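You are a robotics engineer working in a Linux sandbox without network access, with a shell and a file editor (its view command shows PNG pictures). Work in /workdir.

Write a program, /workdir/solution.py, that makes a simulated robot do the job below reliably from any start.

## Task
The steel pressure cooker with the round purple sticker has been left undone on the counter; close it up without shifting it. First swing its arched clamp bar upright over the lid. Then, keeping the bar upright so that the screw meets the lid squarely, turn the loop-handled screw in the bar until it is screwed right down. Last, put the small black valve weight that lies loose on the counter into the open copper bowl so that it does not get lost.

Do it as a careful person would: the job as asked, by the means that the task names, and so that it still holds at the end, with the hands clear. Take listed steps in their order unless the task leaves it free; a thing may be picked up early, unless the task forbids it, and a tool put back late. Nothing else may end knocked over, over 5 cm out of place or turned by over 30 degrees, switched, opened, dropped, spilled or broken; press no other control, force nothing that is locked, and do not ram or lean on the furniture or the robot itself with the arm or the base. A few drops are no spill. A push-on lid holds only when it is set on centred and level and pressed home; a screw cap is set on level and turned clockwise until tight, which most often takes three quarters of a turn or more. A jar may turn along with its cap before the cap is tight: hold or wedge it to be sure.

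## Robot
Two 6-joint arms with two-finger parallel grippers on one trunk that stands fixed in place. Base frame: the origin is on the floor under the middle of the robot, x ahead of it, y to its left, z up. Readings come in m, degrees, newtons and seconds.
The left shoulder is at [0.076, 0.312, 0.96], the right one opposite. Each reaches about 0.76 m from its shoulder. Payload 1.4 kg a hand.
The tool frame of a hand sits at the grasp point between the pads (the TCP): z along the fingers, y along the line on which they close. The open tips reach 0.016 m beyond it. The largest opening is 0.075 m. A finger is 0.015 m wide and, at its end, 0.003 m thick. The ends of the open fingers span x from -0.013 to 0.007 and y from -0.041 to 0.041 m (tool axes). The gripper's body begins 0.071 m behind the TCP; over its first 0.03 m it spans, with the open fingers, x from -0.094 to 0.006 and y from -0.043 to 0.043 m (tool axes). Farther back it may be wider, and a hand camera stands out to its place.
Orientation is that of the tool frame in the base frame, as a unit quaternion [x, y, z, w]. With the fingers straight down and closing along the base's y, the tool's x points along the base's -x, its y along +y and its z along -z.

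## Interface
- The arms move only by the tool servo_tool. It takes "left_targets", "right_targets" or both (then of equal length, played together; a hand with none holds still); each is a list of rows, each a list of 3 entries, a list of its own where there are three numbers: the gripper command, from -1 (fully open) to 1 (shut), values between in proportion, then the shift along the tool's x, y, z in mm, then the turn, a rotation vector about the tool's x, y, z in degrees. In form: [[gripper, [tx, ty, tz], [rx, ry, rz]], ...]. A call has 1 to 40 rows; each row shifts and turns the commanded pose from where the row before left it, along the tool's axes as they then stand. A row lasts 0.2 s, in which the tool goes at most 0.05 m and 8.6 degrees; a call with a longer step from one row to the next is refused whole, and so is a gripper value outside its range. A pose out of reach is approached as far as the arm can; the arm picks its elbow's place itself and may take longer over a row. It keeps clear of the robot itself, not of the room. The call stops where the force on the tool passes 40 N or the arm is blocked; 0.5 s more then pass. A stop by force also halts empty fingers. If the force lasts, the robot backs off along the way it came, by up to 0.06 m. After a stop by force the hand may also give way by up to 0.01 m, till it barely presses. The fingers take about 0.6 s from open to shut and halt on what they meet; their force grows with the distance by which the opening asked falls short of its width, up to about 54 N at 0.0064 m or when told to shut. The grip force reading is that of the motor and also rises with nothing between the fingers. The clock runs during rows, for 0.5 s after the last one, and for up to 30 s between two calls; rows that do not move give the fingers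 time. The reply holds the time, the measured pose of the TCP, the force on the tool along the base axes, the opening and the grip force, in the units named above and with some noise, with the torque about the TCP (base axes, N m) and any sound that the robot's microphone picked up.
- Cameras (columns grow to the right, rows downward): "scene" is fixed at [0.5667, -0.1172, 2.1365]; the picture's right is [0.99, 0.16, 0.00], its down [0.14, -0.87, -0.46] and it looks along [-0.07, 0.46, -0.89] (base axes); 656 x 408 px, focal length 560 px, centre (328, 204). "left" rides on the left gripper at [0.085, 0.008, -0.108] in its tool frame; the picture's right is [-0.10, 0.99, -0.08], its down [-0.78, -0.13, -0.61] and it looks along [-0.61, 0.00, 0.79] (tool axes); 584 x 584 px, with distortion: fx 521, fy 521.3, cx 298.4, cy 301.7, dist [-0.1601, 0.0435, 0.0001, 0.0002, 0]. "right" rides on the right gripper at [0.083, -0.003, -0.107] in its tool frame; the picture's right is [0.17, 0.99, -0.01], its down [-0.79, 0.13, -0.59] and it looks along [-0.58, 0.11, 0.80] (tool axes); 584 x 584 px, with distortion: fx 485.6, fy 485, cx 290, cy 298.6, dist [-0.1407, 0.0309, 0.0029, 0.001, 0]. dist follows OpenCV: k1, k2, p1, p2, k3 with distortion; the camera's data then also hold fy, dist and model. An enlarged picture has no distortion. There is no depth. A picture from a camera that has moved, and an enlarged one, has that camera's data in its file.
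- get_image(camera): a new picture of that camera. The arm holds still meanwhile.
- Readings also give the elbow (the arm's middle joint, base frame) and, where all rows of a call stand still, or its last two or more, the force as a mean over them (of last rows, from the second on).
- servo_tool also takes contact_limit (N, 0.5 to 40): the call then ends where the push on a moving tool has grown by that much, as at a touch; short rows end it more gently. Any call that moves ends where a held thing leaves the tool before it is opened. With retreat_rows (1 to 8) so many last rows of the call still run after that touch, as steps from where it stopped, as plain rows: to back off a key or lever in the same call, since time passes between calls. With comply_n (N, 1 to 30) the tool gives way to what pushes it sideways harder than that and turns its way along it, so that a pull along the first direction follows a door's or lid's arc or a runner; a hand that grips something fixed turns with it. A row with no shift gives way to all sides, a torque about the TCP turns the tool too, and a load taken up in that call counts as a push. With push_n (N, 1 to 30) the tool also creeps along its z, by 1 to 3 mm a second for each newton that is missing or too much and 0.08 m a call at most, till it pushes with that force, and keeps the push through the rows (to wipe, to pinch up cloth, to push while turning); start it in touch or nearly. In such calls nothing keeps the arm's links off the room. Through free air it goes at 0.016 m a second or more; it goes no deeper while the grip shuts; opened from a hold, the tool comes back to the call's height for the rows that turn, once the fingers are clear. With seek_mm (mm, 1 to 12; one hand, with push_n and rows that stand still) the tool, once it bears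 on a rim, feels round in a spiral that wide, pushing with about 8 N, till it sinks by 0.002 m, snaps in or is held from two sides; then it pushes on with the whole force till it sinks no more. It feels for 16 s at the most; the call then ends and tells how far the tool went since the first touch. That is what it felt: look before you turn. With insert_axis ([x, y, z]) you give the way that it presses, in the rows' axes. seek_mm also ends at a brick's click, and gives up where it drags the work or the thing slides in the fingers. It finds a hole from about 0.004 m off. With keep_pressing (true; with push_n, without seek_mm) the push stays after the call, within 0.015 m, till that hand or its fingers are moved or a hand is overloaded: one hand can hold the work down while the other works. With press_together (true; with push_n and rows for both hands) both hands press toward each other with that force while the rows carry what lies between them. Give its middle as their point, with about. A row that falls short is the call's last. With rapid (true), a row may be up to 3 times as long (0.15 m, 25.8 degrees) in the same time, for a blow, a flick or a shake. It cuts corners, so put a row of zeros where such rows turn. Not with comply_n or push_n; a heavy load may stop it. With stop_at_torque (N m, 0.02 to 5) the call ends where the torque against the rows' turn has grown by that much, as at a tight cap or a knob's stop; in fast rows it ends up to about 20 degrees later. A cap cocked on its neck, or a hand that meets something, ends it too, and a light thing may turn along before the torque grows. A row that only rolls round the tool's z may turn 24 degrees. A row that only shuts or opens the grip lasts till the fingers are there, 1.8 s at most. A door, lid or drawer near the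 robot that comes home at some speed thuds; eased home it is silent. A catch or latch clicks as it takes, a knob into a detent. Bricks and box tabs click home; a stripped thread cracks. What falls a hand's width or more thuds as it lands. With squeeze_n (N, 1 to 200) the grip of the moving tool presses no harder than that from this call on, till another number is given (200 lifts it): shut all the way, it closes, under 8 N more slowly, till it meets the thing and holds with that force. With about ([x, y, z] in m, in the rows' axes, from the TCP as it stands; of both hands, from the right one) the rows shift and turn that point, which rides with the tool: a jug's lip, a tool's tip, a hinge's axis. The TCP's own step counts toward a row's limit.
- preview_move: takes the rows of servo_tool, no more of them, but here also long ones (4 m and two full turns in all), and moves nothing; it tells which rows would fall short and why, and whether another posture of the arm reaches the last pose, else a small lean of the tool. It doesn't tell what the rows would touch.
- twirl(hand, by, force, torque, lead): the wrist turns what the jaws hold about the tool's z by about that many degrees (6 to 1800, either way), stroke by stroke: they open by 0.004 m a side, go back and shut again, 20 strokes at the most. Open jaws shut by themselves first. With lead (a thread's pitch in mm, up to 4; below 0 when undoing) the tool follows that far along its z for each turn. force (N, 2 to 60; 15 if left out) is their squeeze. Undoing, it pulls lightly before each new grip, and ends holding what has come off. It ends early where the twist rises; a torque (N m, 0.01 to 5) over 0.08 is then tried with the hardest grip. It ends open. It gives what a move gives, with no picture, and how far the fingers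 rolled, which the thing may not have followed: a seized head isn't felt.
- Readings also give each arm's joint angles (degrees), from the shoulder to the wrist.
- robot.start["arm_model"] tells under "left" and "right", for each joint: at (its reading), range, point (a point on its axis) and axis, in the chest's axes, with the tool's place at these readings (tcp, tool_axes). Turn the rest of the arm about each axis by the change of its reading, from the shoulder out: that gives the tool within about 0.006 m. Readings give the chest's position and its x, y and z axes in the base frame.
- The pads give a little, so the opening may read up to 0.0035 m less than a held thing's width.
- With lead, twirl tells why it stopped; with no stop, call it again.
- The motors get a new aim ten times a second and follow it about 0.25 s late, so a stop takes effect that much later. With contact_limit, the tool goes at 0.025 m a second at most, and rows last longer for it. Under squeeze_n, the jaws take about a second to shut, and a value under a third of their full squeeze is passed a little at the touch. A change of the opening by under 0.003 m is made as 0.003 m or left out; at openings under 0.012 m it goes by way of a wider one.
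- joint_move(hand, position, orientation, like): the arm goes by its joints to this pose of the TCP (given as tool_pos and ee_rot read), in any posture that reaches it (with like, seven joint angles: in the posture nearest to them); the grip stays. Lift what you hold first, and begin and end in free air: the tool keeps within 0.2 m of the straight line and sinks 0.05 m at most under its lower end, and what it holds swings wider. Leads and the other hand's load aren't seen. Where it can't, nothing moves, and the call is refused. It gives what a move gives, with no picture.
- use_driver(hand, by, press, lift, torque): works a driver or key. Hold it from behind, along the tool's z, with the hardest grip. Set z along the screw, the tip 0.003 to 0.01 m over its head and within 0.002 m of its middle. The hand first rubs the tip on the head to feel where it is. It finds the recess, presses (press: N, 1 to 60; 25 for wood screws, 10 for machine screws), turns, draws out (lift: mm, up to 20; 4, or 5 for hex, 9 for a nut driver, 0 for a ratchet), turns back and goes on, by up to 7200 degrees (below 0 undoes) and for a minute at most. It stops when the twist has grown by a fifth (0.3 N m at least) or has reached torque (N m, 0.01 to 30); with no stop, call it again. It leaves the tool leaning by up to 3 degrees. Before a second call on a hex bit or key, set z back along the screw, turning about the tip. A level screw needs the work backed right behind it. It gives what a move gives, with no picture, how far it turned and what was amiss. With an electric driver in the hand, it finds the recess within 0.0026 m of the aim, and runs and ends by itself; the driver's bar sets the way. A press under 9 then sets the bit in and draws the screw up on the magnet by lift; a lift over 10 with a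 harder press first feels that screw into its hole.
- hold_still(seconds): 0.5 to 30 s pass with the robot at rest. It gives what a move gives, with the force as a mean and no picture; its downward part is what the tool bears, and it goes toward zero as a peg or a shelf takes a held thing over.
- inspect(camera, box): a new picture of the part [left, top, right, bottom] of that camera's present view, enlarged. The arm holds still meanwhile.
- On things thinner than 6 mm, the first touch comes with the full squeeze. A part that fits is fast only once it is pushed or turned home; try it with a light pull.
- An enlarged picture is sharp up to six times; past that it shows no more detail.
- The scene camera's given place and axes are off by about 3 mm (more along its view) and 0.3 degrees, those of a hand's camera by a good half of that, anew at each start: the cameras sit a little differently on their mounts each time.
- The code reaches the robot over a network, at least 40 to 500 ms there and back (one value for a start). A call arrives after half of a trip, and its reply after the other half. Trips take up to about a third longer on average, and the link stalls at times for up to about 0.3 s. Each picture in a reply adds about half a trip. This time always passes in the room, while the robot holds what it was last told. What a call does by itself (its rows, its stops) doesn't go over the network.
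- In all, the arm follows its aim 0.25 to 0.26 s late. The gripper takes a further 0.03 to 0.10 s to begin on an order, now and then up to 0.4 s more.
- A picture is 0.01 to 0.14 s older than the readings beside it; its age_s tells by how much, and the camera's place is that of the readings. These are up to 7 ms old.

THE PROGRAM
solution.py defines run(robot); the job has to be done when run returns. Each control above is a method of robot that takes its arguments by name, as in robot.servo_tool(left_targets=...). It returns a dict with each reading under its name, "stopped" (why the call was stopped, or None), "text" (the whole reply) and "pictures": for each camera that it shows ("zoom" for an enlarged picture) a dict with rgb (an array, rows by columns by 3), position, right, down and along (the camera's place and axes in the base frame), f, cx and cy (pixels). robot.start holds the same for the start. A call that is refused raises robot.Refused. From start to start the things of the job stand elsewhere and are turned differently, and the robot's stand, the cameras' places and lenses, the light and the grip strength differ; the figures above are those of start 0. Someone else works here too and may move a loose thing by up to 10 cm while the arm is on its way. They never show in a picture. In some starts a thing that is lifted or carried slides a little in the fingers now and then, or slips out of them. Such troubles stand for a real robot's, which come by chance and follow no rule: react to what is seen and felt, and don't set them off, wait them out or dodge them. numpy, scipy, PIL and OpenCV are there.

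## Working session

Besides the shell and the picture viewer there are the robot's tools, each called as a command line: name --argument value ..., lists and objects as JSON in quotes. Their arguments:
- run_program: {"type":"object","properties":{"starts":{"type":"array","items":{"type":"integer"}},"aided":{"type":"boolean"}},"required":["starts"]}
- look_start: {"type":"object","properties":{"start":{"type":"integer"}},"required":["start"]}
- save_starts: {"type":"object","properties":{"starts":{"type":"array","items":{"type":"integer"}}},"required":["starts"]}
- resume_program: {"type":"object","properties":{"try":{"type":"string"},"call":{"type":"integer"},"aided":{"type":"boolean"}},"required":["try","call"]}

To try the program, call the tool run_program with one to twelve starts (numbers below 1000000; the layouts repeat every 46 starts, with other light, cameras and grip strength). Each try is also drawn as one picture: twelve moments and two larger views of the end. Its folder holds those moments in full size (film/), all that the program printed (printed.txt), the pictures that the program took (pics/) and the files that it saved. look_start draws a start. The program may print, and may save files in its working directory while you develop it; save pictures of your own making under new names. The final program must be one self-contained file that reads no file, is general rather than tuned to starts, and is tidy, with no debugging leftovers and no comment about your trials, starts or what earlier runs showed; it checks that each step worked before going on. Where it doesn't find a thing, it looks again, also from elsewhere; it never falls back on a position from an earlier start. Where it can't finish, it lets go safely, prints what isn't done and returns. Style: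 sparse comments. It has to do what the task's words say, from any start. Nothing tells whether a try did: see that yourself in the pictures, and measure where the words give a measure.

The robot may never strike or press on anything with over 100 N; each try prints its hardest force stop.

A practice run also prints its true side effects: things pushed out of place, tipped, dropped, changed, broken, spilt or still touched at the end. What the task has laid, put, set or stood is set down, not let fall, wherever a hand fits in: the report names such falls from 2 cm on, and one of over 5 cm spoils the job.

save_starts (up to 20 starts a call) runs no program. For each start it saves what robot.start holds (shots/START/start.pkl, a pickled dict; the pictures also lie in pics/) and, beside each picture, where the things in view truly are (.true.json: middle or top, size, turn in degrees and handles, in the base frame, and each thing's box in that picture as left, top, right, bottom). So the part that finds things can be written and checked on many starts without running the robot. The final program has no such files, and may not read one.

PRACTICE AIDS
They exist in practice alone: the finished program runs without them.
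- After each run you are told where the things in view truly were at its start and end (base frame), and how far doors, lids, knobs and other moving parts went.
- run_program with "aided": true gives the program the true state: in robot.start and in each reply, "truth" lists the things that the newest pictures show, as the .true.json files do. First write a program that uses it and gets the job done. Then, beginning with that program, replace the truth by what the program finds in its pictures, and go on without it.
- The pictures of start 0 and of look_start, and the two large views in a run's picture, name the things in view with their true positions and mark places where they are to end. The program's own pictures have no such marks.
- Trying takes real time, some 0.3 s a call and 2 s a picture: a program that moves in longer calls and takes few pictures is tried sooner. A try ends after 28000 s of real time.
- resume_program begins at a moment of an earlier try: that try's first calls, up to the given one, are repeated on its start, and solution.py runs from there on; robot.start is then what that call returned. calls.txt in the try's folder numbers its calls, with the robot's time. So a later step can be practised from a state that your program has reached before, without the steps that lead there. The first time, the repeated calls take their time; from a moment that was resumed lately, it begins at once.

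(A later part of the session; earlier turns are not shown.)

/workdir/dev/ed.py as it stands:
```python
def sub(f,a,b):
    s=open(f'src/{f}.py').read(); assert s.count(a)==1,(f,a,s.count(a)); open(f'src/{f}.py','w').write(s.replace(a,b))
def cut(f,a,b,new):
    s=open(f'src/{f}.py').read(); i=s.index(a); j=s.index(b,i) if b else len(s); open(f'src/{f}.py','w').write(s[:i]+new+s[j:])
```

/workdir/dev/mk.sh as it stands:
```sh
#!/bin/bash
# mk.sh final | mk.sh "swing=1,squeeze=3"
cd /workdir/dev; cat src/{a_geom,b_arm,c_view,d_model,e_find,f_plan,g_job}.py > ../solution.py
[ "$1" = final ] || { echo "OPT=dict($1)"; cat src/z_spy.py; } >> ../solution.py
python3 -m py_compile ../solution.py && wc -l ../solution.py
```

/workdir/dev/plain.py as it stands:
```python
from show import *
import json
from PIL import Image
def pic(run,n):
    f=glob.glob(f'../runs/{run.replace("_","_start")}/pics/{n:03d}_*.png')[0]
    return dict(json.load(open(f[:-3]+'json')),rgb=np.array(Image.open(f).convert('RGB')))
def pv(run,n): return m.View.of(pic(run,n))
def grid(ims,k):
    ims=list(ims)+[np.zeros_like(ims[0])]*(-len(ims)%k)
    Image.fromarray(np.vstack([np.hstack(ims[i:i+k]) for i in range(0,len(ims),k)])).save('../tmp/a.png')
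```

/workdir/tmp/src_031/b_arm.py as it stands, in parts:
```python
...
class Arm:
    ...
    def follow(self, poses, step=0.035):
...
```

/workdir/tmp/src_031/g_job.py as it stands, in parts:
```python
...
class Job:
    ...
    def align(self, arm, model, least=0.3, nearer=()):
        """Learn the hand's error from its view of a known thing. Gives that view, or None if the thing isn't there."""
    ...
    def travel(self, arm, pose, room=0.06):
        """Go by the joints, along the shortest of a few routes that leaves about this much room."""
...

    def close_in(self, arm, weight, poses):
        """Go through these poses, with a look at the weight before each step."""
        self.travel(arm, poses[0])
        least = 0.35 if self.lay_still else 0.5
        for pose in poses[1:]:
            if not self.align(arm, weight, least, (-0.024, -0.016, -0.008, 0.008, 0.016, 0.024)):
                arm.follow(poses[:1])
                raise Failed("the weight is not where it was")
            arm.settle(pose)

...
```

run_program --starts '[1034,1035,1036,1037,1038,1039,1040,1041,1042,1043,1044,1045]'

```text
start 1034: the program ran to its end; ended at 427 s after 270 calls; force stops 0; side effects: none; picture: runs/032_start1034/film.png
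truly, at the start (base frame, m): yoke of the sixth steel pressure cooker from the l middle [0.52, -0.2, 1.099], turned to 70.0 degrees (shut 0.0, open 70.0); clamp screw of the sixth steel pressure cooker fro middle [0.444, -0.17, 1.129], turned to 1023.1 degrees (shut 0.0, open 1080.0); pressure cooker valve weight middle [0.656, -0.041, 0.976], turned -24.0 degrees; copper weighing bowl middle [0.669, 0.109, 0.993], turned -160.0 degrees; clamp spindle of the sixth steel pressure cooker f middle [0.493, -0.189, 1.109], slid to 0.0153 (shut 0.0, open 0.018); top left unit drawer middle [0.588, 0.554, 0.835], slid to 0.0 (shut 0.0, open 0.512); steel pressure cooker middle [0.606, -0.234, 1.041], turned -112.0 degrees; pressure cooker lid middle [0.606, -0.234, 1.138], turned -112.0 degrees
truly, at the end (base frame, m): yoke of the sixth steel pressure cooker from the l middle [0.607, -0.234, 1.163], turned to 0.0 degrees (shut 0.0, open 70.0); clamp screw of the sixth steel pressure cooker fro middle [0.607, -0.234, 1.235], turned to 0.4 degrees (shut 0.0, open 1080.0); pressure cooker valve weight middle [0.682, 0.105, 0.978], turned -11.0 degrees; copper weighing bowl middle [0.668, 0.109, 0.993], turned -160.0 degrees; clamp spindle of the sixth steel pressure cooker f middle [0.607, -0.234, 1.178], slid to 0.0 (shut 0.0, open 0.018); pressure cooker lid middle [0.607, -0.234, 1.138], turned -113.0 degrees; steel pressure cooker middle [0.607, -0.234, 1.041], turned -113.0 degrees; coin middle [0.636, 0.401, 0.967], turned -86.0 degrees; card reader enter key middle [0.663, 0.456, 0.992], slid to -0.0 (shut 0.0, open 0.002)
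truly, parts that move: yoke of the sixth steel pressure cooker from the l turns from 0 (shut) to 70 (open) degrees: 70 at the start, -0 to 70 on the way, 0 at the end; clamp screw of the sixth steel pressure cooker fro turns from 0 (shut) to 1080 (open) degrees: 1023.1 at the start, 0.4 to 1023.1 on the way, 0.4 at the end; clamp spindle of the sixth steel pressure cooker f slides from 0 (shut) to 18 (open) mm: 15.3 at the start, 0 to 15.3 on the way, 0 at the end; top left unit drawer slides from 0 (shut) to 512 (open) mm: 0 at the start, 0 to 0 on the way, 0 at the end; shop scale tare button slides from 0 (shut) to 2 (open) mm: -0 at the start, -0 to -0 on the way, -0 at the end; card reader enter key slides from 0 (shut) to 2 (open) mm: -0 at the start, -0 to -0 on the way, -0 at the end
Done: the cooker is closed and the valve weight is in the bowl.

start 1035: the program ran to its end; ended at 454 s after 252 calls; force stops 0; side effects: pressure cooker valve weight was let fall 2 cm into its place; picture: runs/032_start1035/film.png
truly, at the start (base frame, m): yoke of the sixth steel pressure cooker from the l middle [0.616, -0.101, 1.053], turned to 70.0 degrees (shut 0.0, open 70.0); clamp screw of the sixth steel pressure cooker fro middle [0.537, -0.106, 1.081], turned to 1023.1 degrees (shut 0.0, open 1080.0); pressure cooker valve weight middle [0.751, 0.052, 0.935], turned 167.0 degrees; copper weighing bowl middle [0.792, 0.263, 0.951], turned -48.0 degrees; clamp spindle of the sixth steel pressure cooker f middle [0.588, -0.103, 1.063], slid to 0.0147 (shut 0.0, open 0.017); right stock cupboard door middle [0.515, -0.327, 0.521], turned to 0.0 degrees (shut 0.0, open 108.0); left stock cupboard door middle [0.563, 0.135, 0.521], turned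 to 0.0 degrees (shut 0.0, open 108.0)
truly, at the end (base frame, m): yoke of the sixth steel pressure cooker from the l middle [0.706, -0.096, 1.114], turned to 0.0 degrees (shut 0.0, open 70.0); clamp screw of the sixth steel pressure cooker fro middle [0.706, -0.096, 1.184], turned to 0.0 degrees (shut 0.0, open 1080.0); pressure cooker valve weight middle [0.812, 0.256, 0.937], turned -31.0 degrees; copper weighing bowl middle [0.791, 0.263, 0.951], turned -50.0 degrees
truly, parts that move: yoke of the sixth steel pressure cooker from the l turns from 0 (shut) to 70 (open) degrees: 70 at the start, -0 to 70 on the way, 0 at the end; clamp screw of the sixth steel pressure cooker fro turns from 0 (shut) to 1080 (open) degrees: 1023.1 at the start, -0 to 1023.1 on the way, 0 at the end; clamp spindle of the sixth steel pressure cooker f slides from 0 (shut) to 17 (open) mm: 14.7 at the start, 0 to 14.7 on the way, -0 at the end; right stock cupboard door turns from 0 (shut) to 108 (open) degrees: 0 at the start, 0 to 0 on the way, 0 at the end; left stock cupboard door turns from 0 (shut) to 108 (open) degrees: 0 at the start, 0 to 0 on the way, 0 at the end; counter kettle bail turns from 0 (shut) to 70 (open) degrees: 0 at the start, 0 to 0 on the way, 0 at the end; shop scale tare button slides from 0 (shut) to 2 (open) mm: -0 at the start, -0 to -0 on the way, -0 at the end; card reader enter key slides from 0 (shut) to 2 (open) mm: -0 at the start, -0 to -0 on the way, -0 at the end
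Done: the cooker is closed and the valve weight is in the bowl.

start 1036: the program ran to its end; ended at 360 s after 234 calls; force stops 0; side effects: none; picture: runs/032_start1036/film.png
truly, at the start (base frame, m): yoke of the sixth steel pressure cooker from the l middle [0.616, 0.096, 1.08], turned to 70.0 degrees (shut 0.0, open 70.0); clamp screw of the sixth steel pressure cooker fro middle [0.545, 0.136, 1.11], turned to 1023.1 degrees (shut 0.0, open 1080.0); pressure cooker valve weight middle [0.65, 0.2, 0.959], turned -79.0 degrees; copper weighing bowl middle [0.768, 0.436, 0.975], turned -86.0 degrees; clamp spindle of the sixth steel pressure cooker f middle [0.591, 0.11, 1.09], slid to 0.0151 (shut 0.0, open 0.018); right stock cupboard door middle [0.564, -0.212, 0.535], turned to 0.0 degrees (shut 0.0, open 108.0); left stock cupboard door middle [0.509, 0.261, 0.535], turned to 0.0 degrees (shut 0.0, open 108.0)
truly, at the end (base frame, m): yoke of the sixth steel pressure cooker from the l middle [0.695, 0.053, 1.143], turned to 0.0 degrees (shut 0.0, open 70.0); clamp screw of the sixth steel pressure cooker fro middle [0.695, 0.053, 1.215], turned to 0.0 degrees (shut 0.0, open 1080.0); pressure cooker valve weight middle [0.762, 0.439, 0.961], turned -57.0 degrees; copper weighing bowl middle [0.766, 0.437, 0.975], turned -87.0 degrees
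truly, parts that move: yoke of the sixth steel pressure cooker from the l turns from 0 (shut) to 70 (open) degrees: 70 at the start, -0 to 70 on the way, 0 at the end; clamp screw of the sixth steel pressure cooker fro turns from 0 (shut) to 1080 (open) degrees: 1023.1 at the start, -0 to 1023.1 on the way, 0 at the end; clamp spindle of the sixth steel pressure cooker f slides from 0 (shut) to 18 (open) mm: 15.1 at the start, 0 to 15.1 on the way, -0 at the end; right stock cupboard door turns from 0 (shut) to 108 (open) degrees: 0 at the start, 0 to 0 on the way, 0 at the end; left stock cupboard door turns from 0 (shut) to 108 (open) degrees: 0 at the start, 0 to 0 on the way, 0 at the end; shop scale tare button slides from 0 (shut) to 2 (open) mm: -0 at the start, -0 to -0 on the way, -0 at the end; card reader enter key slides from 0 (shut) to 2 (open) mm: -0 at the start, -0 to -0 on the way, -0 at the end; card reader five key slides from 0 (shut) to 2 (open) mm: -0 at the start, -0 to -0 on the way, -0 at the end
Trouble: the weight is not where it was
Done: the cooker is closed and the valve weight is in the bowl.

start 1037: the program ran to its end; ended at 341 s after 231 calls; force stops 0; side effects: none; picture: runs/032_start1037/film.png
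truly, at the start (base frame, m): yoke of the sixth steel pressure cooker from the l middle [0.61, -0.009, 0.944], turned to 70.0 degrees (shut 0.0, open 70.0); clamp screw of the sixth steel pressure cooker fro middle [0.539, -0.004, 0.97], turned to 1023.1 degrees (shut 0.0, open 1080.0); pressure cooker valve weight middle [0.588, 0.129, 0.838], turned 137.0 degrees; copper weighing bowl middle [0.722, 0.179, 0.852], turned -143.0 degrees; clamp spindle of the sixth steel pressure cooker f middle [0.585, -0.007, 0.953], slid to 0.0132 (shut 0.0, open 0.015); steel pressure cooker middle [0.689, -0.015, 0.894], turned -94.0 degrees; gift card middle [0.6, 0.657, 0.829], turned -11.0 degrees; pressure cooker lid middle [0.689, -0.015, 0.978], turned -94.0 degrees; coin middle [0.765, 0.528, 0.83], turned 89.0 degrees; ink pad middle [0.85, -0.334, 0.836], turned -91.0 degrees; right stock cupboard door middle [0.535, -0.239, 0.466], turned to 0.0 degrees (shut 0.0, open 108.0)
truly, at the end (base frame, m): yoke of the sixth steel pressure cooker from the l middle [0.693, -0.014, 0.999], turned to 0.0 degrees (shut 0.0, open 70.0); clamp screw of the sixth steel pressure cooker fro middle [0.693, -0.014, 1.061], turned to 0.0 degrees (shut 0.0, open 1080.0); pressure cooker valve weight middle [0.729, 0.182, 0.84], turned 137.0 degrees; copper weighing bowl middle [0.719, 0.183, 0.852], turned -146.0 degrees
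truly, parts that move: yoke of the sixth steel pressure cooker from the l turns from 0 (shut) to 70 (open) degrees: 70 at the start, -0 to 70 on the way, 0 at the end; clamp screw of the sixth steel pressure cooker fro turns from 0 (shut) to 1080 (open) degrees: 1023.1 at the start, -0 to 1024.6 on the way, 0 at the end; clamp spindle of the sixth steel pressure cooker f slides from 0 (shut) to 15 (open) mm: 13.2 at the start, 0 to 13.2 on the way, -0 at the end; right stock cupboard door turns from 0 (shut) to 108 (open) degrees: 0 at the start, 0 to 0 on the way, 0 at the end; counter kettle bail turns from 0 (shut) to 70 (open) degrees: -0 at the start, -0 to -0 on the way, -0 at the end; shop scale tare button slides from 0 (shut) to 2 (open) mm: -0 at the start, -0 to -0 on the way, -0 at the end; left stock cupboard door turns from 0 (shut) to 108 (open) degrees: 0 at the start, 0 to 0 on the way, 0 at the end
Done: the cooker is closed and the valve weight is in the bowl.

start 1038: the program ran to its end; ended at 391 s after 233 calls; force stops 0; side effects: none; picture: runs/032_start1038/film.png
truly, at the start (base frame, m): yoke of the sixth steel pressure cooker from the l middle [0.619, 0.03, 0.966], turned to 70.0 degrees (shut 0.0, open 70.0); clamp screw of the sixth steel pressure cooker fro middle [0.554, 0.0, 0.992], turned to 1023.1 degrees (shut 0.0, open 1080.0); pressure cooker valve weight middle [0.559, 0.267, 0.859], turned 86.0 degrees; copper weighing bowl middle [0.701, 0.349, 0.874], turned 123.0 degrees; clamp spindle of the sixth steel pressure cooker f middle [0.596, 0.02, 0.975], slid to 0.0133 (shut 0.0, open 0.015); steel pressure cooker middle [0.691, 0.063, 0.916], turned -65.0 degrees; pressure cooker lid middle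 [0.691, 0.063, 1.0], turned -65.0 degrees; left stock cupboard door middle [0.522, 0.228, 0.485], turned to 0.0 degrees (shut 0.0, open 108.0); coin middle [0.696, 0.607, 0.851], turned -84.0 degrees; gift card middle [0.515, 0.714, 0.851], turned -4.0 degrees; right stock cupboard door middle [0.569, -0.189, 0.485], turned to 0.0 degrees (shut 0.0, open 108.0)
truly, at the end (base frame, m): yoke of the sixth steel pressure cooker from the l middle [0.694, 0.065, 1.021], turned to 0.0 degrees (shut 0.0, open 70.0); clamp screw of the sixth steel pressure cooker fro middle [0.694, 0.065, 1.084], turned to 0.0 degrees (shut 0.0, open 1080.0); pressure cooker valve weight middle [0.709, 0.35, 0.861], turned 94.0 degrees; copper weighing bowl middle [0.701, 0.349, 0.874], turned 123.0 degrees
truly, parts that move: yoke of the sixth steel pressure cooker from the l turns from 0 (shut) to 70 (open) degrees: 70 at the start, -0 to 70 on the way, 0 at the end; clamp screw of the sixth steel pressure cooker fro turns from 0 (shut) to 1080 (open) degrees: 1023.1 at the start, -0 to 1023.1 on the way, 0 at the end; clamp spindle of the sixth steel pressure cooker f slides from 0 (shut) to 15 (open) mm: 13.3 at the start, 0 to 13.3 on the way, -0 at the end; left stock cupboard door turns from 0 (shut) to 108 (open) degrees: 0 at the start, 0 to 0 on the way, 0 at the end; right stock cupboard door turns from 0 (shut) to 108 (open) degrees: 0 at the start, 0 to 0 on the way, 0 at the end; shop scale tare button slides from 0 (shut) to 2 (open) mm: -0 at the start, -0 to -0 on the way, -0 at the end; card reader enter key slides from 0 (shut) to 2 (open) mm: -0 at the start, -0 to -0 on the way, -0 at the end; card reader cancel key slides from 0 (shut) to 2 (open) mm: -0 at the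 start, -0 to -0 on the way, -0 at the end
Done: the cooker is closed and the valve weight is in the bowl.

start 1039: the program ran to its end; ended at 378 s after 242 calls; force stops 0; side effects: none; picture: runs/032_start1039/film.png
truly, at the start (base frame, m): yoke of the sixth steel pressure cooker from the l middle [0.577, 0.018, 1.073], turned to 70.0 degrees (shut 0.0, open 70.0); clamp screw of the sixth steel pressure cooker fro middle [0.498, 0.024, 1.102], turned to 1023.1 degrees (shut 0.0, open 1080.0); pressure cooker valve weight middle [0.56, 0.243, 0.953], turned 36.0 degrees; copper weighing bowl middle [0.713, 0.292, 0.969], turned 133.0 degrees; left stock cupboard door middle [0.492, 0.204, 0.535], turned to 0.0 degrees (shut 0.0, open 108.0); clamp spindle of the sixth steel pressure cooker f middle [0.549, 0.02, 1.083], slid to 0.0149 (shut 0.0, open 0.017); right stock cupboard door middle [0.546, -0.263, 0.535], turned to 0.0 degrees (shut 0.0, open 108.0)
truly, at the end (base frame, m): yoke of the sixth steel pressure cooker from the l middle [0.67, 0.014, 1.135], turned to 0.0 degrees (shut 0.0, open 70.0); clamp screw of the sixth steel pressure cooker fro middle [0.67, 0.014, 1.205], turned to 0.0 degrees (shut 0.0, open 1080.0); pressure cooker valve weight middle [0.728, 0.301, 0.955], turned 14.0 degrees; copper weighing bowl middle [0.713, 0.292, 0.969], turned 133.0 degrees
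truly, parts that move: yoke of the sixth steel pressure cooker from the l turns from 0 (shut) to 70 (open) degrees: 70 at the start, -0 to 70 on the way, 0 at the end; clamp screw of the sixth steel pressure cooker fro turns from 0 (shut) to 1080 (open) degrees: 1023.1 at the start, -0 to 1023.7 on the way, 0 at the end; left stock cupboard door turns from 0 (shut) to 108 (open) degrees: 0 at the start, 0 to 0 on the way, 0 at the end; clamp spindle of the sixth steel pressure cooker f slides from 0 (shut) to 17 (open) mm: 14.9 at the start, 0 to 14.9 on the way, -0 at the end; right stock cupboard door turns from 0 (shut) to 108 (open) degrees: 0 at the start, 0 to 0 on the way, 0 at the end; counter kettle bail turns from 0 (shut) to 70 (open) degrees: 0 at the start, 0 to 0 on the way, 0 at the end; shop scale tare button slides from 0 (shut) to 2 (open) mm: -0 at the start, -0 to -0 on the way, -0 at the end; card reader enter key slides from 0 (shut) to 2 (open) mm: -0 at the start, -0 to -0 on the way, -0 at the end
Trouble: the weight is not where it was
Done: the cooker is closed and the valve weight is in the bowl.

start 1040: the program ran to its end; ended at 353 s after 232 calls; force stops 0; side effects: none; picture: runs/032_start1040/film.png
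truly, at the start (base frame, m): yoke of the sixth steel pressure cooker from the l middle [0.49, 0.4, 1.043], turned to 70.0 degrees (shut 0.0, open 70.0); clamp screw of the sixth steel pressure cooker fro middle [0.436, 0.344, 1.072], turned to 1023.1 degrees (shut 0.0, open 1080.0); pressure cooker valve weight middle [0.332, 0.519, 0.926], turned 113.0 degrees; copper weighing bowl middle [0.467, 0.738, 0.942], turned -109.0 degrees; clamp spindle of the sixth steel pressure cooker f middle [0.471, 0.38, 1.053], slid to 0.0146 (shut 0.0, open 0.017); steel pressure cooker middle [0.551, 0.463, 0.988], turned -44.0 degrees; pressure cooker lid middle [0.551, 0.463, 1.081], turned -44.0 degrees; left stock cupboard door middle [0.281, 0.496, 0.515], turned to 0.0 degrees (shut 0.0, open 108.0)
truly, at the end (base frame, m): yoke of the sixth steel pressure cooker from the l middle [0.55, 0.462, 1.104], turned to 0.0 degrees (shut 0.0, open 70.0); clamp screw of the sixth steel pressure cooker fro middle [0.55, 0.462, 1.173], turned to 0.0 degrees (shut 0.0, open 1080.0); pressure cooker valve weight middle [0.473, 0.742, 0.928], turned 133.0 degrees; copper weighing bowl middle [0.467, 0.737, 0.942], turned -110.0 degrees; clamp spindle of the sixth steel pressure cooker f middle [0.55, 0.462, 1.119], slid to -0.0 (shut 0.0, open 0.017); pressure cooker lid middle [0.55, 0.463, 1.081], turned -42.0 degrees; steel pressure cooker middle [0.55, 0.462, 0.988], turned -42.0 degrees
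truly, parts that move: yoke of the sixth steel pressure cooker from the l turns from 0 (shut) to 70 (open) degrees: 70 at the start, -0 to 70 on the way, 0 at the end; clamp screw of the sixth steel pressure cooker fro turns from 0 (shut) to 1080 (open) degrees: 1023.1 at the start, -0 to 1023.1 on the way, 0 at the end; clamp spindle of the sixth steel pressure cooker f slides from 0 (shut) to 17 (open) mm: 14.6 at the start, -0 to 14.6 on the way, -0 at the end; left stock cupboard door turns from 0 (shut) to 108 (open) degrees: 0 at the start, 0 to 0 on the way, 0 at the end; counter kettle bail turns from 0 (shut) to 70 (open) degrees: 0 at the start, 0 to 0 on the way, 0 at the end; shop scale tare button slides from 0 (shut) to 2 (open) mm: -0 at the start, -0 to -0 on the way, -0 at the end
Trouble: the weight is not where it was
Done: the cooker is closed and the valve weight is in the bowl.

start 1041: the program ran to its end; ended at 506 s after 318 calls; force stops 0; side effects: none; picture: runs/032_start1041/film.png
truly, at the start (base frame, m): yoke of the sixth steel pressure cooker from the l middle [0.621, 0.07, 0.999], turned to 70.0 degrees (shut 0.0, open 70.0); clamp screw of the sixth steel pressure cooker fro middle [0.564, 0.118, 1.026], turned to 1023.1 degrees (shut 0.0, open 1080.0); pressure cooker valve weight middle [0.687, 0.212, 0.889], turned -75.0 degrees; copper weighing bowl middle [0.782, 0.297, 0.904], turned -93.0 degrees; clamp spindle of the sixth steel pressure cooker f middle [0.601, 0.087, 1.009], slid to 0.0138 (shut 0.0, open 0.016); steel pressure cooker middle [0.684, 0.017, 0.948], turned -130.0 degrees; right stock cupboard door middle [0.545, -0.235, 0.501], turned to 0.0 degrees (shut 0.0, open 108.0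); pressure cooker lid middle [0.684, 0.017, 1.035], turned -130.0 degrees; left stock cupboard door middle [0.537, 0.201, 0.501], turned to 0.0 degrees (shut 0.0, open 108.0); gift card middle [0.578, 0.703, 0.88], turned -9.0 degrees; coin middle [0.755, 0.575, 0.88], turned -89.0 degrees
truly, at the end (base frame, m): yoke of the sixth steel pressure cooker from the l middle [0.683, 0.018, 1.057], turned to 0.0 degrees (shut 0.0, open 70.0); clamp screw of the sixth steel pressure cooker fro middle [0.683, 0.018, 1.122], turned to 1.2 degrees (shut 0.0, open 1080.0); pressure cooker valve weight middle [0.765, 0.212, 0.889], turned -73.0 degrees; copper weighing bowl middle [0.782, 0.297, 0.904], turned -93.0 degrees
truly, parts that move: yoke of the sixth steel pressure cooker from the l turns from 0 (shut) to 70 (open) degrees: 70 at the start, -0 to 70 on the way, 0 at the end; clamp screw of the sixth steel pressure cooker fro turns from 0 (shut) to 1080 (open) degrees: 1023.1 at the start, 1.2 to 1038.2 on the way, 1.2 at the end; clamp spindle of the sixth steel pressure cooker f slides from 0 (shut) to 16 (open) mm: 13.8 at the start, 0 to 14 on the way, 0 at the end; right stock cupboard door turns from 0 (shut) to 108 (open) degrees: 0 at the start, 0 to 0 on the way, 0 at the end; left stock cupboard door turns from 0 (shut) to 108 (open) degrees: 0 at the start, 0 to 0 on the way, 0 at the end; shop scale tare button slides from 0 (shut) to 2 (open) mm: -0 at the start, -0 to -0 on the way, -0 at the end; card reader enter key slides from 0 (shut) to 2 (open) mm: -0 at the start, -0 to -0 on the way, -0 at the end; card reader five key slides from 0 (shut) to 2 (open) mm: -0 at the start, -0 to -0 on the way, -0 at the end
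Trouble: the weight is not where it was
Trouble: the weight is not where it was
Trouble: the weight is not where it was
Trouble: the weight is not where it was
Trouble: the weight is not where it was
Trouble: the weight is not where it was
Trouble: the weight is not where it was
Not done: the cooker is closed, but the valve weight is not in the bowl.

start 1042: the program ran to its end; ended at 362 s after 246 calls; force stops 0; side effects: none; picture: runs/032_start1042/film.png
truly, at the start (base frame, m): yoke of the sixth steel pressure cooker from the l middle [0.614, -0.031, 1.081], turned to 70.0 degrees (shut 0.0, open 70.0); clamp screw of the sixth steel pressure cooker fro middle [0.566, -0.096, 1.111], turned to 1023.1 degrees (shut 0.0, open 1080.0); pressure cooker valve weight middle [0.514, 0.208, 0.961], turned 94.0 degrees; copper weighing bowl middle [0.718, 0.385, 0.977], turned 43.0 degrees; left stock cupboard door middle [0.493, 0.23, 0.539], turned to 0.0 degrees (shut 0.0, open 108.0); right stock cupboard door middle [0.541, -0.241, 0.539], turned to 0.0 degrees (shut 0.0, open 108.0); clamp spindle of the sixth steel pressure cooker f middle [0.597, -0.054, 1.092], slid to 0.015 (shut 0.0, open 0.017)
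truly, at the end (base frame, m): yoke of the sixth steel pressure cooker from the l middle [0.662, 0.042, 1.144], turned to 0.0 degrees (shut 0.0, open 70.0); clamp screw of the sixth steel pressure cooker fro middle [0.662, 0.042, 1.215], turned to -0.0 degrees (shut 0.0, open 1080.0); pressure cooker valve weight middle [0.746, 0.395, 0.963], turned 71.0 degrees; copper weighing bowl middle [0.718, 0.385, 0.977], turned 43.0 degrees
truly, parts that move: yoke of the sixth steel pressure cooker from the l turns from 0 (shut) to 70 (open) degrees: 70 at the start, -0 to 70 on the way, 0 at the end; clamp screw of the sixth steel pressure cooker fro turns from 0 (shut) to 1080 (open) degrees: 1023.1 at the start, -0 to 1023.1 on the way, -0 at the end; left stock cupboard door turns from 0 (shut) to 108 (open) degrees: 0 at the start, 0 to 0 on the way, 0 at the end; right stock cupboard door turns from 0 (shut) to 108 (open) degrees: 0 at the start, 0 to 0 on the way, 0 at the end; clamp spindle of the sixth steel pressure cooker f slides from 0 (shut) to 17 (open) mm: 15 at the start, 0 to 15 on the way, -0 at the end; shop scale tare button slides from 0 (shut) to 2 (open) mm: -0 at the start, -0 to -0 on the way, -0 at the end; card reader enter key slides from 0 (shut) to 2 (open) mm: -0 at the start, -0 to -0 on the way, -0 at the end
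Done: the cooker is closed and the valve weight is in the bowl.

start 1043: the program ran to its end; ended at 483 s after 255 calls; force stops 0; side effects: none; picture: runs/032_start1043/film.png
truly, at the start (base frame, m): yoke of the sixth steel pressure cooker from the l middle [0.484, -0.177, 0.972], turned to 70.0 degrees (shut 0.0, open 70.0); clamp screw of the sixth steel pressure cooker fro middle [0.446, -0.238, 0.998], turned to 1023.1 degrees (shut 0.0, open 1080.0); pressure cooker valve weight middle [0.405, 0.024, 0.865], turned 145.0 degrees; copper weighing bowl middle [0.659, 0.177, 0.879], turned 93.0 degrees; clamp spindle of the sixth steel pressure cooker f middle [0.471, -0.199, 0.981], slid to 0.0134 (shut 0.0, open 0.016); steel pressure cooker middle [0.527, -0.11, 0.922], turned -32.0 degrees; pressure cooker lid middle [0.527, -0.11, 1.006], turned -32.0 degrees; coin middle [0.624, 0.456, 0.857], turned -89.0 degrees; gift card middle [0.416, 0.576, 0.856], turned -9.0 degrees; ink pad middle [0.701, -0.418, 0.863], turned -89.0 degrees; guarantee card middle [0.675, -0.545, 0.857], turned 1.0 degrees; card reader middle [0.68, 0.523, 0.881], turned -81.0 degrees; shop scale tare button middle [0.775, 0.214, 0.916], slid to -0.0 (shut 0.0, open 0.002); right stock cupboard door middle [0.379, -0.332, 0.489], turned to 0.0 degrees (shut 0.0, open 108.0); red polishing bar middle [0.815, -0.147, 0.869], turned -92.0 degrees; left stock cupboard door middle [0.374, 0.09, 0.489], turned to 0.0 degrees (shut 0.0, open 108.0)
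truly, at the end (base frame, m): yoke of the sixth steel pressure cooker from the l middle [0.527, -0.11, 1.028], turned to 0.0 degrees (shut 0.0, open 70.0); clamp screw of the sixth steel pressure cooker fro middle [0.527, -0.11, 1.091], turned to -0.0 degrees (shut 0.0, open 1080.0); pressure cooker valve weight middle [0.655, 0.183, 0.866], turned 175.0 degrees; copper weighing bowl middle [0.653, 0.18, 0.879], turned 98.0 degrees; clamp spindle of the sixth steel pressure cooker f middle [0.527, -0.11, 1.041], slid to -0.0 (shut 0.0, open 0.016); pressure cooker lid middle [0.527, -0.11, 1.006], turned -32.0 degrees; steel pressure cooker middle [0.527, -0.11, 0.922], turned -32.0 degrees
truly, parts that move: yoke of the sixth steel pressure cooker from the l turns from 0 (shut) to 70 (open) degrees: 70 at the start, -0 to 70 on the way, 0 at the end; clamp screw of the sixth steel pressure cooker fro turns from 0 (shut) to 1080 (open) degrees: 1023.1 at the start, -0 to 1025.9 on the way, -0 at the end; clamp spindle of the sixth steel pressure cooker f slides from 0 (shut) to 16 (open) mm: 13.4 at the start, -0 to 13.4 on the way, -0 at the end; shop scale tare button slides from 0 (shut) to 2 (open) mm: -0 at the start, -0 to -0 on the way, -0 at the end; right stock cupboard door turns from 0 (shut) to 108 (open) degrees: 0 at the start, 0 to 0 on the way, 0 at the end; left stock cupboard door turns from 0 (shut) to 108 (open) degrees: 0 at the start, 0 to 0 on the way, 0 at the end; counter kettle bail turns from 0 (shut) to 70 (open) degrees: 0 at the start, 0 to 0 on the way, 0 at the end
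Trouble: the weight is not where it was
Done: the cooker is closed and the valve weight is in the bowl.

start 1044: the program ran to its end; ended at 367 s after 239 calls; force stops 0; side effects: none; picture: runs/032_start1044/film.png
truly, at the start (base frame, m): yoke of the sixth steel pressure cooker from the l middle [0.634, -0.046, 0.955], turned to 70.0 degrees (shut 0.0, open 70.0); clamp screw of the sixth steel pressure cooker fro middle [0.599, 0.016, 0.981], turned to 1023.1 degrees (shut 0.0, open 1080.0); pressure cooker valve weight middle [0.622, 0.053, 0.848], turned -23.0 degrees; copper weighing bowl middle [0.811, 0.15, 0.863], turned -35.0 degrees; steel pressure cooker middle [0.673, -0.116, 0.905], turned -151.0 degrees; pressure cooker lid middle [0.673, -0.116, 0.989], turned -151.0 degrees; clamp spindle of the sixth steel pressure cooker f middle [0.622, -0.024, 0.964], slid to 0.0134 (shut 0.0, open 0.016); right stock cupboard door middle [0.51, -0.341, 0.473], turned to 0.0 degrees (shut 0.0, open 108.0); ink pad middle [0.823, -0.455, 0.847], turned -94.0 degrees
truly, at the end (base frame, m): yoke of the sixth steel pressure cooker from the l middle [0.676, -0.119, 1.011], turned to 0.0 degrees (shut 0.0, open 70.0); clamp screw of the sixth steel pressure cooker fro middle [0.676, -0.118, 1.074], turned to 0.0 degrees (shut 0.0, open 1080.0); pressure cooker valve weight middle [0.828, 0.149, 0.85], turned 173.0 degrees; copper weighing bowl middle [0.809, 0.151, 0.863], turned -34.0 degrees
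truly, parts that move: yoke of the sixth steel pressure cooker from the l turns from 0 (shut) to 70 (open) degrees: 70 at the start, -0 to 70 on the way, 0 at the end; clamp screw of the sixth steel pressure cooker fro turns from 0 (shut) to 1080 (open) degrees: 1023.1 at the start, -0 to 1023.5 on the way, 0 at the end; clamp spindle of the sixth steel pressure cooker f slides from 0 (shut) to 16 (open) mm: 13.4 at the start, -0 to 13.4 on the way, -0 at the end; right stock cupboard door turns from 0 (shut) to 108 (open) degrees: 0 at the start, 0 to 0 on the way, 0 at the end; counter kettle bail turns from 0 (shut) to 70 (open) degrees: -0 at the start, -0 to -0 on the way, -0 at the end; left stock cupboard door turns from 0 (shut) to 108 (open) degrees: 0 at the start, 0 to 0 on the way, 0 at the end; shop scale tare button slides from 0 (shut) to 2 (open) mm: -0 at the start, -0 to -0 on the way, -0 at the end
Done: the cooker is closed and the valve weight is in the bowl.

start 1045: the program ran to its end; ended at 439 s after 227 calls; force stops 0; side effects: none; picture: runs/032_start1045/film.png
truly, at the start (base frame, m): yoke of the sixth steel pressure cooker from the l middle [0.494, -0.443, 0.984], turned to 70.0 degrees (shut 0.0, open 70.0); clamp screw of the sixth steel pressure cooker fro middle [0.504, -0.371, 1.011], turned to 1023.1 degrees (shut 0.0, open 1080.0); pressure cooker valve weight middle [0.559, -0.345, 0.875], turned 97.0 degrees; copper weighing bowl middle [0.723, -0.471, 0.89], turned 36.0 degrees; steel pressure cooker middle [0.484, -0.524, 0.933], turned 173.0 degrees; pressure cooker lid middle [0.484, -0.524, 1.019], turned 173.0 degrees; clamp spindle of the sixth steel pressure cooker f middle [0.498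, -0.418, 0.993], slid to 0.0136 (shut 0.0, open 0.016); right stock cupboard door middle [0.212, -0.604, 0.494], turned to 0.0 degrees (shut 0.0, open 108.0); ink pad middle [0.385, -0.894, 0.874], turned -133.0 degrees; guarantee card middle [0.276, -0.968, 0.867], turned -43.0 degrees
truly, at the end (base frame, m): yoke of the sixth steel pressure cooker from the l middle [0.484, -0.523, 1.041], turned to 0.0 degrees (shut 0.0, open 70.0); clamp screw of the sixth steel pressure cooker fro middle [0.484, -0.523, 1.105], turned to 0.9 degrees (shut 0.0, open 1080.0); pressure cooker valve weight middle [0.74, -0.482, 0.877], turned 77.0 degrees; copper weighing bowl middle [0.714, -0.469, 0.89], turned 35.0 degrees; clamp spindle of the sixth steel pressure cooker f middle [0.484, -0.523, 1.055], slid to 0.0 (shut 0.0, open 0.016); pressure cooker lid middle [0.484, -0.523, 1.019], turned 172.0 degrees; steel pressure cooker middle [0.484, -0.523, 0.933], turned 172.0 degrees
truly, parts that move: yoke of the sixth steel pressure cooker from the l turns from 0 (shut) to 70 (open) degrees: 70 at the start, -0 to 70 on the way, 0 at the end; clamp screw of the sixth steel pressure cooker fro turns from 0 (shut) to 1080 (open) degrees: 1023.1 at the start, 0.9 to 1023.1 on the way, 0.9 at the end; clamp spindle of the sixth steel pressure cooker f slides from 0 (shut) to 16 (open) mm: 13.6 at the start, 0 to 13.6 on the way, 0 at the end; right stock cupboard door turns from 0 (shut) to 108 (open) degrees: 0 at the start, 0 to 0 on the way, 0 at the end; counter kettle bail turns from 0 (shut) to 70 (open) degrees: -0 at the start, -0 to -0 on the way, -0 at the end; shop scale tare button slides from 0 (shut) to 2 (open) mm: -0 at the start, -0 to -0 on the way, -0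 at the end; left stock cupboard door turns from 0 (shut) to 108 (open) degrees: 0 at the start, 0 to 0 on the way, 0 at the end; card reader enter key slides from 0 (shut) to 2 (open) mm: -0 at the start, -0 to -0 on the way, -0 at the end
Done: the cooker is closed and the valve weight is in the bowl.
```

```bash
cd /workdir/dev; L=$(ls ../runs/032_start1041/pics | grep png | sort -n | tail -56); echo $L; python3 - <<'E'
from plain import *
import os
F=sorted(glob.glob('../runs/032_start1041/pics/*.png'))[-60:]
H=[f for f in F if 'left' in f]; Z=[f for f in F if 'zoom' in f]
from PIL import ImageDraw
def g(f):
    im=Image.open(f).convert('RGB'); w,h=im.size; im=im.crop(((w-h)//2,0,(w+h)//2,h)).resize((400,400)); ImageDraw.Draw(im).text((4,4),os.path.basename(f),fill='yellow'); return np.array(im)
grid([g(f) for f in H[:5]+H[-2:]+Z[-1:]],4)
E
```

```text
223_zoom.png 224_left.png 227_scene.png 228_zoom.png 229_zoom.png 230_scene.png 231_zoom.png 234_left.png 238_left.png 242_scene.png 243_zoom.png 244_zoom.png 245_scene.png 246_zoom.png 249_left.png 253_left.png 257_scene.png 258_zoom.png 259_zoom.png 260_scene.png 261_zoom.png 264_left.png 269_left.png 272_left.png 276_scene.png 277_zoom.png 278_zoom.png 279_scene.png 280_zoom.png 283_left.png 286_left.png 292_left.png 296_scene.png 297_zoom.png 298_zoom.png 299_scene.png 300_zoom.png 303_left.png 306_left.png 311_left.png 316_scene.png 317_zoom.png 318_zoom.png 319_scene.png 320_zoom.png 323_left.png 326_left.png 331_left.png 336_scene.png 337_zoom.png 338_zoom.png 339_scene.png 340_zoom.png 343_left.png 346_left.png 351_left.png
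```

View /workdir/tmp/a.png

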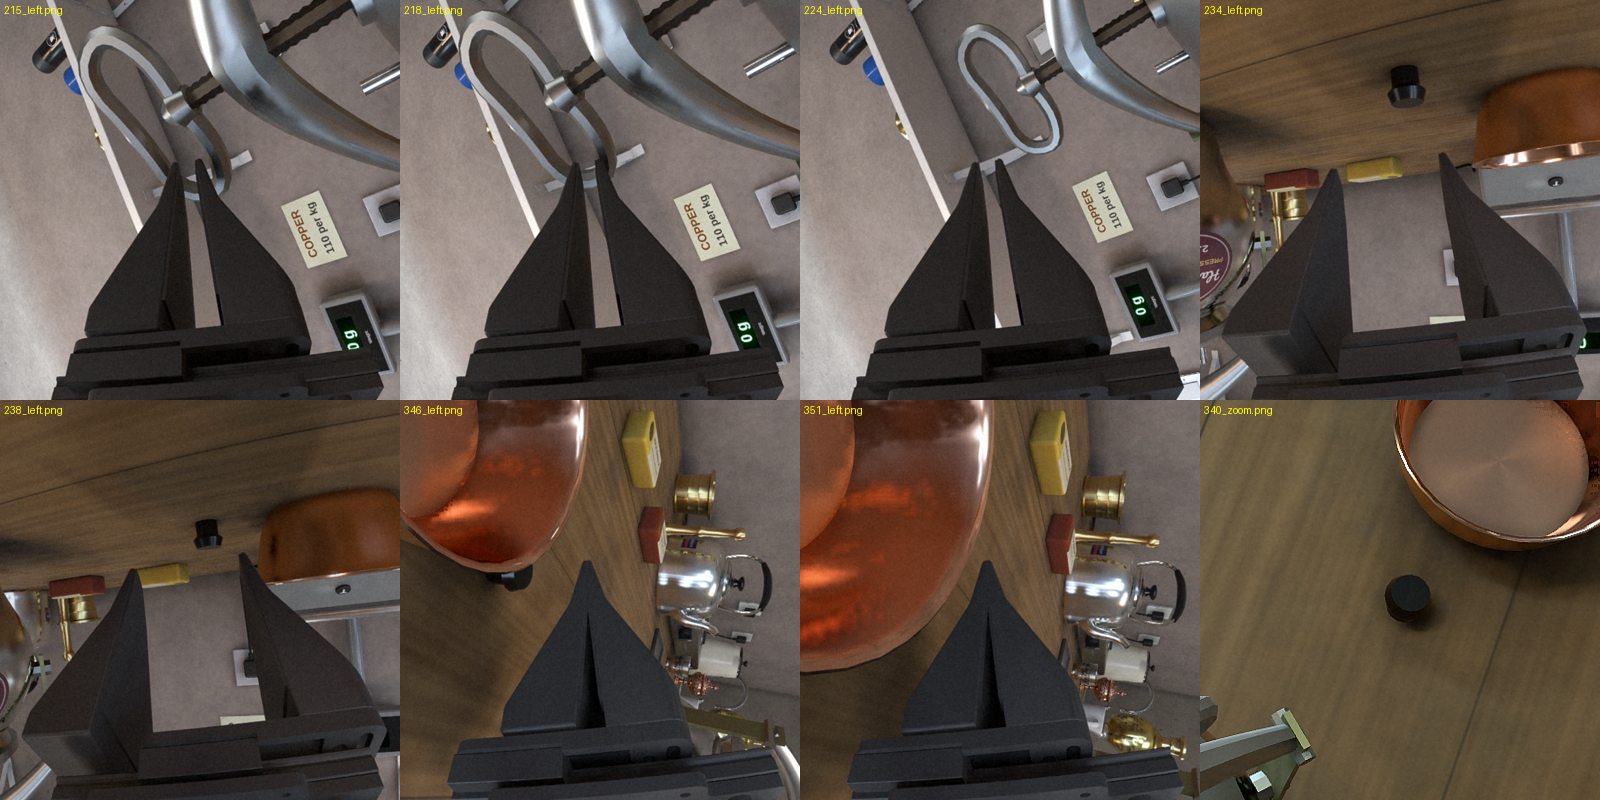

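```bash
cd /workdir/dev; python3 - <<'E'
from ed import *
cut('g_job','''    def close_in(self, arm, weight, poses):''','''                arm.follow(poses[:1])
''','''    def take_aim(self, arm, weight):
        """A weight that lay still since the last attempt may merely be hidden; an earlier look or the bowl will do."""
        depths = -0.024, -0.016, -0.008, 0.008, 0.016, 0.024
        if self.align(arm, weight, 0.5, depths):
            return True
        if self.lay_still and arm.doubt == 1:
            self.align(arm, self.bowl, 0.4)
            self.align(arm, weight, 0.35, depths)
        return self.lay_still and arm.doubt < 1

    def close_in(self, arm, weight, poses):
        """Go through these poses, with a look at the weight before each step."""
        self.travel(arm, poses[0])
        for pose in poses[1:]:
            if not self.take_aim(arm, weight):
''')
E
./mk.sh "attempts=5,closed=1"; awk 'length>120' src/[a-g]*.py; grep joint_move ../runs/032_start1041/calls.txt
```

```text
1605 ../solution.py
4 28.0 s joint_move
6 33.2 s joint_move
48 105.5 s joint_move
196 297.2 s joint_move
210 322.2 s joint_move
224 350.2 s joint_move
242 381.6 s joint_move
261 413.9 s joint_move
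280 444.0 s joint_move
299 476.0 s joint_move
318 506.4 s joint_move
```

```bash
cd /workdir; ls dev dev/src; cat dev/mk.sh; ls runs | tail -20
```

```text
dev:
build.py
calib.py
common.py
d.py
e1.py
e2.py
e3.py
e4.py
ed.py
kin.py
lg.py
lib0.py
mk.sh
mkset.py
plain.py
rect.py
sent.py
show.py
src
t1.py
t10.py
t11.py
t12.py
t13.py
t14.py
t15.py
t16.py
t17.py
t18.py
t2.py
t20.py
t21.py
t22.py
t23.py
t24.py
t25.py
t26.py
t27.py
t28.py
t29.py
t3.py
t30.py
t31.py
t4.py
t40.py
t41.py
t42.py
t43.py
t44.py
t45.py
t46.py
t47.py
t48.py
t49.py
t5.py
t50.py
t51.py
t52.py
t53.py
t54.py
t55.py
t56.py
t57.py
t58.py
t59.py
t6.py
t60.py
t61.py
t62.py
t63.py
t64.py
t65.py
t66.py
t67.py
t68.py
t69.py
t7.py
t70.py
t71.py
t8.py
t9.py
t_plan.py
tab.py
vis.py

dev/src:
a_geom.py
b_arm.py
c_view.py
d_model.py
e_find.py
f_plan.py
g_job.py
z_spy.py
#!/bin/bash
# mk.sh final | mk.sh "swing=1,squeeze=3"
cd /workdir/dev; cat src/{a_geom,b_arm,c_view,d_model,e_find,f_plan,g_job}.py > ../solution.py
[ "$1" = final ] || { echo "OPT=dict($1)"; cat src/z_spy.py; } >> ../solution.py
python3 -m py_compile ../solution.py && wc -l ../solution.py
031_start1026
031_start1027
031_start1028
031_start1029
031_start1030
031_start1031
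031_start1032
031_start1033
032_start1034
032_start1035
032_start1036
032_start1037
032_start1038
032_start1039
032_start1040
032_start1041
032_start1042
032_start1043
032_start1044
032_start1045
```

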